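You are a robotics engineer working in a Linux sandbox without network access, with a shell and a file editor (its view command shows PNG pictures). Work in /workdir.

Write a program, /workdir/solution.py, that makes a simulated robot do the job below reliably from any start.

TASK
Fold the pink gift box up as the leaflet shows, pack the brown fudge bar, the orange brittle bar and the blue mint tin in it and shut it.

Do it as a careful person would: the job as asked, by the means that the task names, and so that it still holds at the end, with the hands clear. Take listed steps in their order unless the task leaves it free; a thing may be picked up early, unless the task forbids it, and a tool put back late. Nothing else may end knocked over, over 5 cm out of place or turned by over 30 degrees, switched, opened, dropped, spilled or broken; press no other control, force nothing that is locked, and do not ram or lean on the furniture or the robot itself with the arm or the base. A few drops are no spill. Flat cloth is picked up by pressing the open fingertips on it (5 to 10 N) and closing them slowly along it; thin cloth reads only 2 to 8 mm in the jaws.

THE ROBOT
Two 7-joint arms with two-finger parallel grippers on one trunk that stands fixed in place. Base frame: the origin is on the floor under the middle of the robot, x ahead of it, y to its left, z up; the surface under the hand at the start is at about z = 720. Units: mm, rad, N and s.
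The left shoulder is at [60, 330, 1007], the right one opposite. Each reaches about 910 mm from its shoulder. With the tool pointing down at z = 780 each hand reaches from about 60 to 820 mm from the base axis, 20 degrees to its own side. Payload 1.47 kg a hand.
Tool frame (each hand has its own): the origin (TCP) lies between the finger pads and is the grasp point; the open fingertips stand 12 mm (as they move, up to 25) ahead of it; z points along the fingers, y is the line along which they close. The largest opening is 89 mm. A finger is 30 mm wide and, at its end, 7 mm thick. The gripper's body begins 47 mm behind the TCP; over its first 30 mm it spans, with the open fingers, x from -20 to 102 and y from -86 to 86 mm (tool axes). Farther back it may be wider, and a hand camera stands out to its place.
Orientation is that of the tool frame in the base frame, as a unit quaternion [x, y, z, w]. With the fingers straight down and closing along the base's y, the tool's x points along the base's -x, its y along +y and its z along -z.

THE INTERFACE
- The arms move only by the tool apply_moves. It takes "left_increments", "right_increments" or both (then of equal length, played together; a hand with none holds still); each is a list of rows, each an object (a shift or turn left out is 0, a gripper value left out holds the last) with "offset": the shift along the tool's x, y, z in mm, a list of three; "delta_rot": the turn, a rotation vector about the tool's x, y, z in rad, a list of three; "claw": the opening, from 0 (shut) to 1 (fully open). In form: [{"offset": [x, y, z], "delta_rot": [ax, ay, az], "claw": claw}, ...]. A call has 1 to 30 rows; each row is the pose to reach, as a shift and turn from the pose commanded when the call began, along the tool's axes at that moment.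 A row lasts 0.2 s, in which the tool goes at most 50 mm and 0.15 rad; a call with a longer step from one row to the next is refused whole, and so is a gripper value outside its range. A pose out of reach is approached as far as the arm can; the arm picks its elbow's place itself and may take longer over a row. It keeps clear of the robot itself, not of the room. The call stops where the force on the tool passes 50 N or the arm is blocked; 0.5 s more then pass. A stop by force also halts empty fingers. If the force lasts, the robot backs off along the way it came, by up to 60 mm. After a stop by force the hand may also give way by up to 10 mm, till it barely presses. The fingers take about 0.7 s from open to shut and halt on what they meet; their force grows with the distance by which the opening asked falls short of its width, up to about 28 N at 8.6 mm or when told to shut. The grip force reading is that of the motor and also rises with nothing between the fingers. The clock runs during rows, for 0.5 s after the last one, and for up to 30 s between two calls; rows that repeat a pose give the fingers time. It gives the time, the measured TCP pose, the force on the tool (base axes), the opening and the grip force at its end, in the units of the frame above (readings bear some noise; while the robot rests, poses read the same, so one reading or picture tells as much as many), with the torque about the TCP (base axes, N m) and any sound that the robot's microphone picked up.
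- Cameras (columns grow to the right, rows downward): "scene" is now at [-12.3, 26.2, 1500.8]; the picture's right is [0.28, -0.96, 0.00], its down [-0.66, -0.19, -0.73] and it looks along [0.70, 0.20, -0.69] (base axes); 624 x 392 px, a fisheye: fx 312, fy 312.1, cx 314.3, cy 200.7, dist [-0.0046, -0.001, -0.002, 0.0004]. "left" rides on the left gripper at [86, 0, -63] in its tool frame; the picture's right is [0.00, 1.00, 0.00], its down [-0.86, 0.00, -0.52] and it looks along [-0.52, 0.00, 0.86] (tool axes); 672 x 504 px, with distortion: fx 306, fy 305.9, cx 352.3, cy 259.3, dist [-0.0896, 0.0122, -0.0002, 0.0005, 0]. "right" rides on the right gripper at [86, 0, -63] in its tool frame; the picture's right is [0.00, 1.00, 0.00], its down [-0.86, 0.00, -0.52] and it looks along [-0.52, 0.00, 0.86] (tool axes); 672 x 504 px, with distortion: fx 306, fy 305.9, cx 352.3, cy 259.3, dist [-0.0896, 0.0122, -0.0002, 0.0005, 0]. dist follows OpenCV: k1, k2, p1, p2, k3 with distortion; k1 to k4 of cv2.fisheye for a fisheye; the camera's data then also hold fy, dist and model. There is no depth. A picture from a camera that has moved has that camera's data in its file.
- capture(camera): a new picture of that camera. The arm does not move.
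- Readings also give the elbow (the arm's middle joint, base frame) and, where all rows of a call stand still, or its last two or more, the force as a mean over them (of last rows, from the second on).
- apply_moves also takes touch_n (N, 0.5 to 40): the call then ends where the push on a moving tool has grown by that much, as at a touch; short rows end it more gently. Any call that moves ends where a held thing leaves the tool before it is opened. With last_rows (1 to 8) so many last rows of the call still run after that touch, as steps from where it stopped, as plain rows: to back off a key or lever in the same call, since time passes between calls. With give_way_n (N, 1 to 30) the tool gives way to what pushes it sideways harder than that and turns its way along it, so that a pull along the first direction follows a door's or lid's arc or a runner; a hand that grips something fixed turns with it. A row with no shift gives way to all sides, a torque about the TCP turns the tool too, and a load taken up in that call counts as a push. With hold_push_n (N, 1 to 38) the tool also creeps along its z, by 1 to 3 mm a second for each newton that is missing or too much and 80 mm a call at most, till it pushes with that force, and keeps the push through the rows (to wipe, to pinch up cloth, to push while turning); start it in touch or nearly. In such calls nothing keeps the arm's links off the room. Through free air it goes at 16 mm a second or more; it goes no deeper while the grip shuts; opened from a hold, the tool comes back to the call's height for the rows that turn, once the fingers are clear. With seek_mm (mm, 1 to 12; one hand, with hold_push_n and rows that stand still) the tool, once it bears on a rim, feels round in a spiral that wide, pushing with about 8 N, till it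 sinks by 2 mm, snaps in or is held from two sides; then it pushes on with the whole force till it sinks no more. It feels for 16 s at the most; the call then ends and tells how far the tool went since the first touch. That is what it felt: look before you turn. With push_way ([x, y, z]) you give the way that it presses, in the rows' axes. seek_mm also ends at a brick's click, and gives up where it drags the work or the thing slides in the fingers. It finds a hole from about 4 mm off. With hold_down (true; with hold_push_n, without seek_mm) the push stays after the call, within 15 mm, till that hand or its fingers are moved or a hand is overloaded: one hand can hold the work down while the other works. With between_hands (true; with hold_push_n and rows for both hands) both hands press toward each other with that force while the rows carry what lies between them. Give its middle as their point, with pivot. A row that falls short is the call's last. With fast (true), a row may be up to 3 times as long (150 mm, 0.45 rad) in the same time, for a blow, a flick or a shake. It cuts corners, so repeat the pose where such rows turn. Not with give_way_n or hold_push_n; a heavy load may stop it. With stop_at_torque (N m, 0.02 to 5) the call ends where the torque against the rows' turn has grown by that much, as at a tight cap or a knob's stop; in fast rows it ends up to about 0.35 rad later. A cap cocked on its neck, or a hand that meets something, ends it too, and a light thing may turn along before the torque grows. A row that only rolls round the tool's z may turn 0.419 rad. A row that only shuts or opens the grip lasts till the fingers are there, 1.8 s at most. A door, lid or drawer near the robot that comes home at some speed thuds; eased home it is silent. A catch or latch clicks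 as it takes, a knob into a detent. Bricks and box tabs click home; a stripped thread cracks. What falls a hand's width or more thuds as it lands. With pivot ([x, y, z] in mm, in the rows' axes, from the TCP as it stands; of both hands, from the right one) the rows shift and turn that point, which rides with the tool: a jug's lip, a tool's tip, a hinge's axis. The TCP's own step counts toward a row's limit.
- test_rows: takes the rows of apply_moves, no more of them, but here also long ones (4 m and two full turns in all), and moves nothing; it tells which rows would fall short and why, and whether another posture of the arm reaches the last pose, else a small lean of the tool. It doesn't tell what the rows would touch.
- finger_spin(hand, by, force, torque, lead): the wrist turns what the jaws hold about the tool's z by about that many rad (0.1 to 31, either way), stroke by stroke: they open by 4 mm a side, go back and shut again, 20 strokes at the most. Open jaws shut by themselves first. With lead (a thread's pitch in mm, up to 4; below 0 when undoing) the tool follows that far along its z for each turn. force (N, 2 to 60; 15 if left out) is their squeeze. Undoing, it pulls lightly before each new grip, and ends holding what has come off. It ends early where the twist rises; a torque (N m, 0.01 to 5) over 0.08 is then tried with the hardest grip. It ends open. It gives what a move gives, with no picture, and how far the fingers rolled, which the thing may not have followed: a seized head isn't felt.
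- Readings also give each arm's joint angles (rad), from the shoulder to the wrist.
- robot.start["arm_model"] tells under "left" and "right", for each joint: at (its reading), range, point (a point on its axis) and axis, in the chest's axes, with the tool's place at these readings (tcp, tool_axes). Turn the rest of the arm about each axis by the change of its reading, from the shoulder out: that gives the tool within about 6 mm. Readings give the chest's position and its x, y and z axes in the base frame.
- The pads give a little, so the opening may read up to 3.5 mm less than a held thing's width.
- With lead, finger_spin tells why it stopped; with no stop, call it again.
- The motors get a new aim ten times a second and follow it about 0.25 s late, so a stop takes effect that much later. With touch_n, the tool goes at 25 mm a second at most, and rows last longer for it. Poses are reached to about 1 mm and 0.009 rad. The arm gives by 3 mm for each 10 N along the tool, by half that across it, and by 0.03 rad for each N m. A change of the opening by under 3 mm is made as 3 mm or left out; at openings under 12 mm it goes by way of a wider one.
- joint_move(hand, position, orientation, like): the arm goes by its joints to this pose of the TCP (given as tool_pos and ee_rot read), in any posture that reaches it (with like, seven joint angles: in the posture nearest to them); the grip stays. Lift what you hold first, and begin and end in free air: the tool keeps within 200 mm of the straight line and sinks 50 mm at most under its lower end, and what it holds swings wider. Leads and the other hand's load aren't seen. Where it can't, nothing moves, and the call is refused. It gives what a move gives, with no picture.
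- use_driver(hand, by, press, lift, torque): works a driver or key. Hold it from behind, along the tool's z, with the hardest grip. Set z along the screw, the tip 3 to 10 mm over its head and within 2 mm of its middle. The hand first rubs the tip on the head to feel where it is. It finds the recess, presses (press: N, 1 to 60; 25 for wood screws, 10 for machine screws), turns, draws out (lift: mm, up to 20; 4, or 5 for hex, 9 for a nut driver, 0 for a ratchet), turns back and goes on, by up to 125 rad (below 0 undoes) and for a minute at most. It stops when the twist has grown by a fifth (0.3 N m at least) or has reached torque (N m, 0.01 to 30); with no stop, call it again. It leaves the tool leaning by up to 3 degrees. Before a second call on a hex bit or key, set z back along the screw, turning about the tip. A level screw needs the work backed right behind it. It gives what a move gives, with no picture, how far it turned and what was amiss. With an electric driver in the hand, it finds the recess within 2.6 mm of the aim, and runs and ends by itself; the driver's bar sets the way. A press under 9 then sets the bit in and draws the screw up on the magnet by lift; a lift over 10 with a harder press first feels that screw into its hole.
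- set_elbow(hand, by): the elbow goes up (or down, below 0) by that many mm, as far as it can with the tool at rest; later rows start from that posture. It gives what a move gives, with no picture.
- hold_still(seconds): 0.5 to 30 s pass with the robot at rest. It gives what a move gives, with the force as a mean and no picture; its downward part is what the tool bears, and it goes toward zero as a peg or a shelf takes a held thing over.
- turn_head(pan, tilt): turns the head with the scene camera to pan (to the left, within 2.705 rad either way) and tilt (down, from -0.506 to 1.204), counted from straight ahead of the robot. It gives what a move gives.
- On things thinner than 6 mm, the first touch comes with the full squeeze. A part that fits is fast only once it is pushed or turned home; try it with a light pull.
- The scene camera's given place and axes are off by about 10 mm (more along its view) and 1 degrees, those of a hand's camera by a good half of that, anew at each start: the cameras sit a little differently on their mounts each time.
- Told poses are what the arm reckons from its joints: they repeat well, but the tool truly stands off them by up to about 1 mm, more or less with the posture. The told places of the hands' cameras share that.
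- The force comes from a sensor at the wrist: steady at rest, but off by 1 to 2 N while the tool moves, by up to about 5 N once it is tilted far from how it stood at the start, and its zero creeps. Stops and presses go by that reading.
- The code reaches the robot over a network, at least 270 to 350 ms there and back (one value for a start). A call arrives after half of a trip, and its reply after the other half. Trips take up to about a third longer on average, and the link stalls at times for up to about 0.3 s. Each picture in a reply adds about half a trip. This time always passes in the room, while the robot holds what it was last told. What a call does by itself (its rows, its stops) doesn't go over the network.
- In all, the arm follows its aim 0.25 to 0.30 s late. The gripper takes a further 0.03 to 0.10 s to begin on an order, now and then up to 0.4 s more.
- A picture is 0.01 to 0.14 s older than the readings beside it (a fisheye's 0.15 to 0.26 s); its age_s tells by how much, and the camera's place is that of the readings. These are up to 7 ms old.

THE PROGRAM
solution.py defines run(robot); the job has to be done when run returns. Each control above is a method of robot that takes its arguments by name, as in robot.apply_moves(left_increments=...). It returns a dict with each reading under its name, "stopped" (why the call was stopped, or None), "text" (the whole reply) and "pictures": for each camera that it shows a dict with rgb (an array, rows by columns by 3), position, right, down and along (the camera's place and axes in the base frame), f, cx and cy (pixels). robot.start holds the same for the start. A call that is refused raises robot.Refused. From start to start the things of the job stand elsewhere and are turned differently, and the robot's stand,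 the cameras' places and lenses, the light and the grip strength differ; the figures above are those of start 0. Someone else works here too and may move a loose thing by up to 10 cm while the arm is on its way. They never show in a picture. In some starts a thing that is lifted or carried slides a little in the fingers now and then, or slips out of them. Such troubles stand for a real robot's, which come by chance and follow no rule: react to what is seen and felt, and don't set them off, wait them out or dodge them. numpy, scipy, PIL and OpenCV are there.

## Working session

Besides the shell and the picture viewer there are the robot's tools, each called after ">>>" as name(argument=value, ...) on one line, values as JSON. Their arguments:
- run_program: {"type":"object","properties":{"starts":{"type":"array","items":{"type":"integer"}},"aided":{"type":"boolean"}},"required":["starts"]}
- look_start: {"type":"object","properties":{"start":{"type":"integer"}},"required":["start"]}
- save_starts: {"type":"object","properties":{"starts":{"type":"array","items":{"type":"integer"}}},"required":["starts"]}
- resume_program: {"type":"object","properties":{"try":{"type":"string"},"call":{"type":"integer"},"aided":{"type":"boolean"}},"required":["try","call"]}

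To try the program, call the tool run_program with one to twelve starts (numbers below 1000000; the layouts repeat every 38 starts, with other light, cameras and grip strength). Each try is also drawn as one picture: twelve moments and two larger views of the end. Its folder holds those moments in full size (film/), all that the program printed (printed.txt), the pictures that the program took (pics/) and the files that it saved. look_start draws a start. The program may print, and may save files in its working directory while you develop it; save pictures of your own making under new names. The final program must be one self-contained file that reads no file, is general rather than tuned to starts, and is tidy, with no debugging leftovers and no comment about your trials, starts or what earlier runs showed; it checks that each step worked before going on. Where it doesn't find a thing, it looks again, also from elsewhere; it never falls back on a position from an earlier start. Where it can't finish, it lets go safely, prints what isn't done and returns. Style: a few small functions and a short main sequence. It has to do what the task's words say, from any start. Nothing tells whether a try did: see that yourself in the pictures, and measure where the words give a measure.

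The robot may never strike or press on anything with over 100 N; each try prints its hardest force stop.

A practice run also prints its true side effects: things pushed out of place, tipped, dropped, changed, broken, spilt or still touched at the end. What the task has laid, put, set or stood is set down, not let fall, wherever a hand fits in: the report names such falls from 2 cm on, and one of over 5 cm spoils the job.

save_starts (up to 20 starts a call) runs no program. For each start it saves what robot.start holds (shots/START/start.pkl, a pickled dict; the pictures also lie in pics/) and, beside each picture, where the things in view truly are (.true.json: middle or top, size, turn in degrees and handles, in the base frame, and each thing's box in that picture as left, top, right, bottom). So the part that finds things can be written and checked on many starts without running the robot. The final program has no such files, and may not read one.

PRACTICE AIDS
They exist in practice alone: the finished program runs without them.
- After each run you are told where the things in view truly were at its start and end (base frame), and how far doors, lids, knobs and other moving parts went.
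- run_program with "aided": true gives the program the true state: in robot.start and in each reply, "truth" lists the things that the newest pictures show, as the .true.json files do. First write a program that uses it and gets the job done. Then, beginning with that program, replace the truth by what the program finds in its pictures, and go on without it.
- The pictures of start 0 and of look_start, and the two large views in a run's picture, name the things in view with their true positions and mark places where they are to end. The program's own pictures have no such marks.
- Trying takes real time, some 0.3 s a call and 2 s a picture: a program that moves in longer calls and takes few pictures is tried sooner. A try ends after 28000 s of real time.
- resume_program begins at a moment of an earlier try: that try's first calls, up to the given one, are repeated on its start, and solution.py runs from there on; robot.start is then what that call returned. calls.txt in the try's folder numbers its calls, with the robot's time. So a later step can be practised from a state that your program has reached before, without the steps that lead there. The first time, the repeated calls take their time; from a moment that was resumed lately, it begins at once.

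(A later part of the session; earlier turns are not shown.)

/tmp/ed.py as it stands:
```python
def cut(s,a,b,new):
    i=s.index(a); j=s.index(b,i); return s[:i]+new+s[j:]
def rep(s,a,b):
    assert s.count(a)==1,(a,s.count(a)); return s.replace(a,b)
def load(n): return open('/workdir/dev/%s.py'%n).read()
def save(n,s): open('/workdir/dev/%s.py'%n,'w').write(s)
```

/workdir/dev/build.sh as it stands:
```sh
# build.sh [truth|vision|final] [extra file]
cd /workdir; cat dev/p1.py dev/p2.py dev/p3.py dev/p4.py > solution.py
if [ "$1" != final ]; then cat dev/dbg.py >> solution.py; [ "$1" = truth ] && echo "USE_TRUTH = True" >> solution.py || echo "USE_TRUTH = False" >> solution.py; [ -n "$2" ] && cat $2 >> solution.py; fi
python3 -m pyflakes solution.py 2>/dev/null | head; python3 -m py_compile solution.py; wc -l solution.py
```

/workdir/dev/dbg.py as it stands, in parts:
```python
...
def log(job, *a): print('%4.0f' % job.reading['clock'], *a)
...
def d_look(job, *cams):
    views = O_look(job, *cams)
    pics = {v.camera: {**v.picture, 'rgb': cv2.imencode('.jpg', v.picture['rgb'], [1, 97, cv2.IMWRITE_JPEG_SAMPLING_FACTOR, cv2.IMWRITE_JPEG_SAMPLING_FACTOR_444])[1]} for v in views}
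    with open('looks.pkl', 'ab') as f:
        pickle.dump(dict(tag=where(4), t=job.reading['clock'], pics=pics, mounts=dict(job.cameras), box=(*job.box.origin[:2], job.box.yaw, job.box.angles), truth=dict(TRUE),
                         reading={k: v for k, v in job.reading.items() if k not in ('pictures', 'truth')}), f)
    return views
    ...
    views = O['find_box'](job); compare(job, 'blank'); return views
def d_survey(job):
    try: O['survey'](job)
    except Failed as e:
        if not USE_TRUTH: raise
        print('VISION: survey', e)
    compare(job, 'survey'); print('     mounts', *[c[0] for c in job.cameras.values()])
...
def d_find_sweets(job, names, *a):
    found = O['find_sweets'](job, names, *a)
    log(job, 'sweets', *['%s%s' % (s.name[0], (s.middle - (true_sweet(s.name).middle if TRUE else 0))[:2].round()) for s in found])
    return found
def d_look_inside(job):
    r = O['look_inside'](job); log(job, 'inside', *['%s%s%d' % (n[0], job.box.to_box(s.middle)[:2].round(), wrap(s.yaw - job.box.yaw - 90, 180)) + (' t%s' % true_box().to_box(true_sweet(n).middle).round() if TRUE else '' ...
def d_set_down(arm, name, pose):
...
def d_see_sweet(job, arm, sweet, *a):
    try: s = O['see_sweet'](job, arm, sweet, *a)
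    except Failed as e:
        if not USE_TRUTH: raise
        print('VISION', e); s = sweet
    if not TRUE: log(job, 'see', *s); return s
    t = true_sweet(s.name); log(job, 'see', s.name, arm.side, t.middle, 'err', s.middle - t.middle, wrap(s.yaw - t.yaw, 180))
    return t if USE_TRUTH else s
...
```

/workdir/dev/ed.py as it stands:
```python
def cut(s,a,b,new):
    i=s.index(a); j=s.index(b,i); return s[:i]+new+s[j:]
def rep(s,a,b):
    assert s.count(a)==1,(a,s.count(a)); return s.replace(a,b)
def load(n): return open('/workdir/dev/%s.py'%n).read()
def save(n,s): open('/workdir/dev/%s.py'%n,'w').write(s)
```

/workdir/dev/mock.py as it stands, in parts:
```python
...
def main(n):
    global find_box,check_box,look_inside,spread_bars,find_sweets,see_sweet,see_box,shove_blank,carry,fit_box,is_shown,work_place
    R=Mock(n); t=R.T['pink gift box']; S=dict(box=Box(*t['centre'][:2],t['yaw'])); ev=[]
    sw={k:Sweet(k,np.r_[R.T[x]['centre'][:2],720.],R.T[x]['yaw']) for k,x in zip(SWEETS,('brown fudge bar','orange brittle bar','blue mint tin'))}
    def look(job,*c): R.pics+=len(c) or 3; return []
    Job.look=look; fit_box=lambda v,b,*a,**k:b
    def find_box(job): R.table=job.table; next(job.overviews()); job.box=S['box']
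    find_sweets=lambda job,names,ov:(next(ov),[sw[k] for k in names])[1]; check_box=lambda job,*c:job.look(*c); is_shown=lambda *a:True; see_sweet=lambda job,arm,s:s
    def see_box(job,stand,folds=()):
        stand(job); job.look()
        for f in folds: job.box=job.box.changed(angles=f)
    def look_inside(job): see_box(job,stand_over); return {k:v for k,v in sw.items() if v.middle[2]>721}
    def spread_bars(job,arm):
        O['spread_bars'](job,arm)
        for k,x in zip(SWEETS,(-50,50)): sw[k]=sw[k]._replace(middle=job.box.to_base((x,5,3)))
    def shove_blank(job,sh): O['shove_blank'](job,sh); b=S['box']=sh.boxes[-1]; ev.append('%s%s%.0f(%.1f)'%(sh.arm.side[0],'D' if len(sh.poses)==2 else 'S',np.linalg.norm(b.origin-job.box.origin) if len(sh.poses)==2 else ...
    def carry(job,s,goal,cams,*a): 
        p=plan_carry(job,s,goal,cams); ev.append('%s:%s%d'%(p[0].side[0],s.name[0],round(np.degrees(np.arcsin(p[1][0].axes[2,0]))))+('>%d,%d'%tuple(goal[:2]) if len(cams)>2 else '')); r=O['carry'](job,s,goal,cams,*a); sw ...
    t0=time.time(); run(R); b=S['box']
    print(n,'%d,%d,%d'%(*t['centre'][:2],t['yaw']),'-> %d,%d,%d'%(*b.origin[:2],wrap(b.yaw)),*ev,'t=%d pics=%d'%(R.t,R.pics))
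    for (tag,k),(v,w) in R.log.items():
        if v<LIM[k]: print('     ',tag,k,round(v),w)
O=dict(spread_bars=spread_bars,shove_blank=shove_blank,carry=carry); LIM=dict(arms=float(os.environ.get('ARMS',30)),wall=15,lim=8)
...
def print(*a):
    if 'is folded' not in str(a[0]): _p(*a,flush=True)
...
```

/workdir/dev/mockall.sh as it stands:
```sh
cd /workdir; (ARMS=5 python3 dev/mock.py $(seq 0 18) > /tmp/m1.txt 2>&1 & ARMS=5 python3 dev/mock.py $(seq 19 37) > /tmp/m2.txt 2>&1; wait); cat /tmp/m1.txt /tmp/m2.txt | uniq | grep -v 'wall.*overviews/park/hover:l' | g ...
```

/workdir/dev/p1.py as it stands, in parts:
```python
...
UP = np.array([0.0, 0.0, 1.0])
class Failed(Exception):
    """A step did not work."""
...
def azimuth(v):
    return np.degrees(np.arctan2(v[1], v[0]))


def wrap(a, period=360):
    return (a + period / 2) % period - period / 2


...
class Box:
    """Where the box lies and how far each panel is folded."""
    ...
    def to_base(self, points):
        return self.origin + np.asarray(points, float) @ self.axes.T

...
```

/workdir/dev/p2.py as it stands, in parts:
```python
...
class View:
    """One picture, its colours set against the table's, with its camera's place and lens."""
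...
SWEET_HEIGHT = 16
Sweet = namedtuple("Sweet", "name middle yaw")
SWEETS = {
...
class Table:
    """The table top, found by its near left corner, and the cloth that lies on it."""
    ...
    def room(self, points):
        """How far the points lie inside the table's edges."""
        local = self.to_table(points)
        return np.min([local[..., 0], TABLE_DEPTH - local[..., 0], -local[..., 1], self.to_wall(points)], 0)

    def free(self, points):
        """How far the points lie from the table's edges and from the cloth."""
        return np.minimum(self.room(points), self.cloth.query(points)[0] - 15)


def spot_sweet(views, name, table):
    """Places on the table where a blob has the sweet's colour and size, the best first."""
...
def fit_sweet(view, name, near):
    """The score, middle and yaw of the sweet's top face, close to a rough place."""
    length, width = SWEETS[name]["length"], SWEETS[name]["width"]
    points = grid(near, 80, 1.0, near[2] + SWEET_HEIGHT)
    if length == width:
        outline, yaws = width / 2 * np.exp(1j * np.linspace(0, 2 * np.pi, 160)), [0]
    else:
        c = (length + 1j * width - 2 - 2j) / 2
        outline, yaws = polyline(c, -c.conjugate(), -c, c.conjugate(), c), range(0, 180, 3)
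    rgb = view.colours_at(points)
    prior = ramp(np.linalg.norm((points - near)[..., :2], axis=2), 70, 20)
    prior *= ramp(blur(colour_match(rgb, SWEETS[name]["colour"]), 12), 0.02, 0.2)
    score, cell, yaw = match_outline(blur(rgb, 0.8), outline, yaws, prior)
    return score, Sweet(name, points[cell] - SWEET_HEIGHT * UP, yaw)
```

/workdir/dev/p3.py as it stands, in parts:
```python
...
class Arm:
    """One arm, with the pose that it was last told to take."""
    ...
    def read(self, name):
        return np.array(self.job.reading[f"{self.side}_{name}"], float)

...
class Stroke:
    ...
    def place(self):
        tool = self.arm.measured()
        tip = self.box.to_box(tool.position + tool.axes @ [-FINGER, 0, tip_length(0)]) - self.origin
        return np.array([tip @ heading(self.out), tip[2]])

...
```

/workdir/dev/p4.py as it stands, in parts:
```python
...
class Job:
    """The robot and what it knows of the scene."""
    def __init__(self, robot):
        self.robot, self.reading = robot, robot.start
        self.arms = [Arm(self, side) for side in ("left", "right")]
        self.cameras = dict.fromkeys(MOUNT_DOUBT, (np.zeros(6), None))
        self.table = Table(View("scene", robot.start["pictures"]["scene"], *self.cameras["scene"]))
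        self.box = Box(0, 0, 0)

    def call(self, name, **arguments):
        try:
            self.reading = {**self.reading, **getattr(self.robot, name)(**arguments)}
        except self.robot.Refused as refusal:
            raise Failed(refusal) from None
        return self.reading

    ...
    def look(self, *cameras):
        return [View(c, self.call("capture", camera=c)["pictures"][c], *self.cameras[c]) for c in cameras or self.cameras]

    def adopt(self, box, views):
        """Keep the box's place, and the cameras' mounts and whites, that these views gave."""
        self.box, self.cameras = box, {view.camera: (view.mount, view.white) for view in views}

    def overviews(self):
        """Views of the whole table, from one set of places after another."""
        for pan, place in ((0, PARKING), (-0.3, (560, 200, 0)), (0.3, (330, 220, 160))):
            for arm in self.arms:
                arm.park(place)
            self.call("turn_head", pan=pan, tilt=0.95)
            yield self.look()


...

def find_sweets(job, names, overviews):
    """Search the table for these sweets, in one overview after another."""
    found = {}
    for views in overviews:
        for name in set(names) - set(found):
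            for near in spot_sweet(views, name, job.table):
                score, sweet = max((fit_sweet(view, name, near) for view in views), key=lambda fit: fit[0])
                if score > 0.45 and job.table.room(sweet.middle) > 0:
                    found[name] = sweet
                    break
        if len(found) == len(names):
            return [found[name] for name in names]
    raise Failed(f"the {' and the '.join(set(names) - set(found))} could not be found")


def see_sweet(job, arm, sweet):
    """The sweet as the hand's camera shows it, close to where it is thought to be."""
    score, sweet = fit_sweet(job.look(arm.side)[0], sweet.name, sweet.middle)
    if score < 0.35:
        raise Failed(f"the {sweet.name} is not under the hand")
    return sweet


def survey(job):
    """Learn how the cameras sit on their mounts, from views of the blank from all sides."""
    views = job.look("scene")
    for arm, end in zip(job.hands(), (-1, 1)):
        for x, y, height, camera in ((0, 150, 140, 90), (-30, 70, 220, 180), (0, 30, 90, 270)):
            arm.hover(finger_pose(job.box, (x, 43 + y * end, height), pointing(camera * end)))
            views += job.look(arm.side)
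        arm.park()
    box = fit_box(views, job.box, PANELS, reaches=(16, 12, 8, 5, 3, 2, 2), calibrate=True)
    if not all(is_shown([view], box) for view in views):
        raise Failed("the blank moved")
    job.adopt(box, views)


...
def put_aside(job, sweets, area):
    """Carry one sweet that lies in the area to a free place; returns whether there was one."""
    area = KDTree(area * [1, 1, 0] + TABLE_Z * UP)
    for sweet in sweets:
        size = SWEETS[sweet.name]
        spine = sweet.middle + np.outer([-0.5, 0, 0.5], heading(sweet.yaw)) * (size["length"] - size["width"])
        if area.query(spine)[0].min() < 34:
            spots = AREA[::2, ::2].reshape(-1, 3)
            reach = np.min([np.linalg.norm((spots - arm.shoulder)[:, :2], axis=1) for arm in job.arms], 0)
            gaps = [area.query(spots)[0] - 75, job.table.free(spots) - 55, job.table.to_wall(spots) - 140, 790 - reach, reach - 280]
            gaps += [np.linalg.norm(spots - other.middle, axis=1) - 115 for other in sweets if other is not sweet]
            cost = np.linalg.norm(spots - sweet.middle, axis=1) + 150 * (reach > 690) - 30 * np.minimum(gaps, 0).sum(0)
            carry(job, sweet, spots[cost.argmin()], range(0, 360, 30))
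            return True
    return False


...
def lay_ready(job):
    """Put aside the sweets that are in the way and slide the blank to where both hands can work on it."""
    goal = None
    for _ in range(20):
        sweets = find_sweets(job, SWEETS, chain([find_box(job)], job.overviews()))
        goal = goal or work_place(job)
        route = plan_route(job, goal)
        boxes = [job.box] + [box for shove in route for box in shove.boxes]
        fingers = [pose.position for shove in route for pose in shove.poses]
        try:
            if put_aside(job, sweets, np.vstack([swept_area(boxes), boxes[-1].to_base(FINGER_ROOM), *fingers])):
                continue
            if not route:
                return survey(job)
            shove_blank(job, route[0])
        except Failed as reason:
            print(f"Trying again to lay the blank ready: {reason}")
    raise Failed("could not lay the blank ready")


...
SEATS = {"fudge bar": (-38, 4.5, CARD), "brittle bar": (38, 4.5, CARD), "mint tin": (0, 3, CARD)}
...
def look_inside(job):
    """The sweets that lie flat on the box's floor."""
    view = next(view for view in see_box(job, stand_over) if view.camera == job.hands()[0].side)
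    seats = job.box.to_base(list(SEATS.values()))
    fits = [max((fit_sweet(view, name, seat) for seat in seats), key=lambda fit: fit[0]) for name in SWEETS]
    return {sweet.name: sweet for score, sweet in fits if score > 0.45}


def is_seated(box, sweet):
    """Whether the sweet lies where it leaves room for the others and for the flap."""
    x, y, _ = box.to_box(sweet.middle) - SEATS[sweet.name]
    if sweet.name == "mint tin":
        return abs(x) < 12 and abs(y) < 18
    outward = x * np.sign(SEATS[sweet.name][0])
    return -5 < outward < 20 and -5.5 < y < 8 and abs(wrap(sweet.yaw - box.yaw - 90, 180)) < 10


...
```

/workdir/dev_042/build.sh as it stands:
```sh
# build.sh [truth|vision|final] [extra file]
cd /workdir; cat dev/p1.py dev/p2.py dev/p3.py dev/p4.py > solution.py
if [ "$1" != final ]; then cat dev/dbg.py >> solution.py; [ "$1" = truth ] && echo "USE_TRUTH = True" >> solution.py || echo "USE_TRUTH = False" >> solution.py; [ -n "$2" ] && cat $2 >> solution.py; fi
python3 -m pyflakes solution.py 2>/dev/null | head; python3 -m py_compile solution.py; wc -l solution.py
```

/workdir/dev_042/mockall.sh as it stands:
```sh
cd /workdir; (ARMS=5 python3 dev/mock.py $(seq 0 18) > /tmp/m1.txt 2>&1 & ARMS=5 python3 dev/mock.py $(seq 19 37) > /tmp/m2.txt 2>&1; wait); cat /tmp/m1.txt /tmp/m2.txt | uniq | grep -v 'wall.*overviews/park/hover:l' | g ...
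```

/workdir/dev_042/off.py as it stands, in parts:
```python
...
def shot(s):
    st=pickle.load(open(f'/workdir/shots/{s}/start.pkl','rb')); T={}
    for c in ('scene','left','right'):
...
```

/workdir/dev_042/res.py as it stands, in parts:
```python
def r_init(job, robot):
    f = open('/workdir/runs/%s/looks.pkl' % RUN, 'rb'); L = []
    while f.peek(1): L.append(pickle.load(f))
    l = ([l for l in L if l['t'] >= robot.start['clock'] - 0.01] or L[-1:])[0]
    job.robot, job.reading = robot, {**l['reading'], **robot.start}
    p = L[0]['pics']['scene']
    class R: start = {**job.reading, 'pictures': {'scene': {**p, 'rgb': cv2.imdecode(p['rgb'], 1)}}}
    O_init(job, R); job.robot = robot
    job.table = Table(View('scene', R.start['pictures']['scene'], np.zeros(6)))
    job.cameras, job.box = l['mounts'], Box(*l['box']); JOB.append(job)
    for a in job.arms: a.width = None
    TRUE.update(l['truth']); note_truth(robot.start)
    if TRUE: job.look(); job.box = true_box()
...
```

```bash
cd /workdir && python3 - <<'E'
exec(open('dev/off.py').read())
A=[]
for k in range(76):
    st,V,T=shot(k)
    A.append([*st['left_tool_pos'],*st['right_tool_pos'],*st['chest position'],azimuth(st['chest axes'][0]),T['pink gift box']['centre'][2],st['left_width'],st['right_width'],*[np.degrees(np.arccos(-Rotation.from_quat(st[h+'_ee_rot']).as_matrix()[2,2])) for h in ('left','right')],*[wrap(azimuth(Rotation.from_quat(st[h+'_ee_rot']).as_matrix()[:,0])-180) for h in ('left','right')]])
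A=np.array(A)
for a in (A[:38],A[38:]): print(a.min(0),a.max(0),sep='\n')
E
python3 - <<'E'
exec(open('/workdir/dev/ed.py').read())
s=load('p2')
s=rep(s,'Sweet = namedtuple("Sweet", "name middle yaw")','Sweet = namedtuple("Sweet", "name middle yaw score", defaults=[None, 0, 0])')
s=rep(s,'''"""The score, middle and yaw of the sweet's top face, close to a rough place."""''','''"""The sweet as the outline of its top face shows it, close to a rough place."""''')
s=rep(s,'''    return score, Sweet(name, points[cell] - SWEET_HEIGHT * UP, yaw)
''','''    return Sweet(name, points[cell] - SWEET_HEIGHT * UP, yaw, score)


def clearest(things):
    return max(things, key=lambda thing: thing.score)
''')
save('p2',s)
s=load('p4')
s=rep(s,'''        self.table = Table(View("scene", robot.start["pictures"]["scene"], *self.cameras["scene"]))
        self.box = Box(0, 0, 0)
''','''        self.box = Box(0, 0, 0)
        self.table = clearest(Table(self.glance(pan)) for pan in (0.3, 0))
''')
s=rep(s,'''    def adopt(''','''    def glance(self, pan):
        self.call("turn_head", pan=pan, tilt=0.95)
        return self.look("scene")[0]

    def adopt(''')
s=rep(s,'''            self.call("turn_head", pan=pan, tilt=0.95)
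            yield self.look()
''','''            yield [self.glance(pan), *self.look("left", "right")]


def find_table(job):
    """Look at the table again, with the arms out of the way."""
    for views in job.overviews():
        table = Table(views[0])
        if table.score > 0.4:
            job.table = table
            return
    raise Failed("the table was not found")
''')
s=cut(s,'def find_sweets','def survey','''def find_sweets(job, names, overviews):
    """Search the table for these sweets, in one overview after another till all of them show clearly."""
    found = {name: Sweet(name) for name in names}
    for views in overviews:
        for name in names:
            fits = [fit_sweet(view, name, near) for near in spot_sweet(views, name, job.table) for view in views]
            found[name] = clearest([found[name], *(fit for fit in fits if job.table.room(fit.middle) > -15)])
        if all(sweet.score > 0.6 for sweet in found.values()):
            break
    for sweet in found.values():
        if sweet.score < 0.35:
            raise Failed(f"the {sweet.name} was not found")
    return list(found.values())


def see_sweet(job, arm, sweet):
    """The sweet as the hand's camera shows it, close to where it is thought to be."""
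    sweet = fit_sweet(job.look(arm.side)[0], sweet.name, sweet.middle)
    if sweet.score < 0.35:
        raise Failed(f"the {sweet.name} is not under the hand")
    return sweet


''')
s=cut(s,'''    seats = job.box.to_base(list(SEATS''','def is_seated','''    inside = {}
    for name, seat in sorted(product(SEATS, SEATS), key=lambda pair: pair[0] != pair[1]):
        sweet = inside.get(name) or fit_sweet(view, name, job.box.to_base(SEATS[seat]))
        if sweet.score > 0.42 and all(np.linalg.norm(sweet.middle - other.middle) > 25 for other in inside.values()):
            inside[name] = sweet
    return inside


''')
s=rep(s,'''    goal = None
    for _ in range(20):''','''    find_table(job)
    goal = None
    for _ in range(20):''')
s=rep(s,"job.table.free(spots) - 55,","job.table.free(spots) - 55, job.table.room(spots) - 70,")
save('p4',s)
s=load('dbg')
s=rep(s,"job.box.angles), truth","job.box.angles), table=getattr(job, 'table', None) and vars(job.table), truth")
s=rep(s,"def d_survey","def d_find_table(job):\n    t0 = job.table; O['find_table'](job); log(job, 'table', *['%s %s %.2f' % (t.corner[:2], t.yaw, t.score) for t in (t0, job.table)])\ndef d_survey")
s=rep(s,"'%s%s' % (s.name[0], (s.middle","'%s%.2f%s' % (s.name[0], s.score, (s.middle")
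s=rep(s,"'%s%s%d' % (n[0], job.box","'%s%.2f%s%d' % (n[0], s.score, job.box")
s=rep(s,"log(job, 'see', s.name, arm.side, t.middle,","log(job, 'see', s.name, '%.2f' % s.score, arm.side, t.middle,")
save('dbg',s)
s=load('mock')
s=rep(s,"Job.look=look;","Job.look=look; Job.glance=lambda job,pan:View('scene',R.start['pictures']['scene'],np.zeros(6)); find_table=lambda job:None;")
s=rep(s,"global find_box,","global find_table,find_box,")
save('mock',s)
s=load('res')
s=cut(s,"    p = L[0]","    job.cameras, job.box","""    job.arms = [Arm(job, side) for side in ('left', 'right')]
    if l.get('table'): job.table = Table.__new__(Table); vars(job.table).update(l['table'])
    else: p = L[0]['pics']['scene']; job.table = Table(View('scene', {**p, 'rgb': cv2.imdecode(p['rgb'], 1)}, np.zeros(6)))
""")
save('res',s)
E
cd /workdir; bash dev/mockall.sh
```

```text
[ 388.   -70.6  953.5  305.  -463.3  955.9   -0.2   -0.2 1006.8   -0.   721.    88.7   88.7    0.     nan   -0.1   -0.2]
[ 636.4  401.2 1062.8  548.2  -28.2 1062.4    0.2    0.1 1007.2    0.   722.    89.    89.     0.4    nan    0.3    0.1]
[ 386.7  -73.1  955.1  287.3 -536.   961.    -0.2   -0.2 1006.7   -0.   721.    88.7   88.7    0.     0.    -0.1   -0.1]
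[ 630.5  253.8 1062.9  543.   -39.3 1062.5    0.2    0.2 1007.3    0.   722.    89.    89.     0.2    0.4    0.1    0.2]
11 546,-45,-70 -> 536,12,0 r:b0>430,-260 rS50(0.0) rS20(-0.2) rD170(0.3) l:f0 r:b0 r:m-20 t=945 pics=90
      pack_sweets wall 8 pack_next/carry/carry/pick_up/hover:r
18 589,-183,-63 -> 530,-20,-180 rS-50(-0.1) rS-50(0.3) lS-17(-0.0) rD156(-0.0) r:f0 r:b0 r:m20 t=940 pics=90
   sink 25 to 795 ['carry', 'carry', 'bring']
24 647,259,26 -> 520,80,5 l:f0>340,300 r:b0>650,-110 lS-21(-0.4) lD170(-0.2) lD65(-0.1) l:f0 r:b-20 l:m35 t=967 pics=92
33 532,-515,-37 -> 487,-99,173 r:f0>310,-550 r:b0>710,-200 r:m20>830,-330 rS-50(-0.3) rD170(-0.4) rS-50(-0.4) rS-50(-0.5) rD170(-0.2) rD51(-0.1) r:f-20 r:b0 r:m20 t=1105 pics=100<stdin>:5: RuntimeWarning: invalid value encountered in arccos
```

```bash
cd /workdir && sed -i "s|View('scene',R.start\['pictures'\]\['scene'\],np.zeros(6))|View('scene',pickle.load(open(f'/workdir/shots/{n%38}/start.pkl','rb'))['pictures']['scene'],np.zeros(6))|" dev/mock.py && (ARMS=5 python3 dev/mock.py $(seq 38 56) > /tmp/m1.txt 2>&1 & ARMS=5 python3 dev/mock.py $(seq 57 75) > /tmp/m2.txt 2>&1; wait); cat /tmp/m1.txt /tmp/m2.txt | grep -B1 lay_ready | grep -v '^--' | cut -c1-110 | head -30; bash dev/build.sh vision
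```

```text
38 578,-157,162 -> 530,-20,-180 l:f0>320,50 r:b0>330,-110 rS18(-0.3) rD154(-0.1) l:f0 r:b0 r:m20 t=948 pics=90
      lay_ready wall 11 find_box/overviews/park/hover:l
41 604,-110,132 -> 530,-20,-180 l:f0>340,100 r:m20>830,-290 rS48(-0.2) rD157(-0.1) l:f0 r:b0 r:m20 t=948 pics=
      lay_ready wall -30 find_box/overviews/park/hover:l
66 530,-164,-29 -> 521,-22,5 r:m0>740,-350 rS34(-0.3) rD170(0.1) r:f0 r:b0 r:m0 t=906 pics=88
      lay_ready wall 14 find_box/overviews/park/hover:l
67 552,-246,-50 -> 520,0,0 l:f0>720,90 r:b0>690,-390 rS50(-0.2) rD170(-0.0) lD57(0.1) l:f20 r:b0 r:m20 t=980 p
      lay_ready wall -23 find_box/overviews/park/hover:l
70 626,-96,-176 -> 527,-20,-176 r:f0>340,-120 rD125(-0.0) r:f0 r:b0 r:m20 t=903 pics=86
      lay_ready wall -18 find_box/overviews/park/hover:l
1592 solution.py
```

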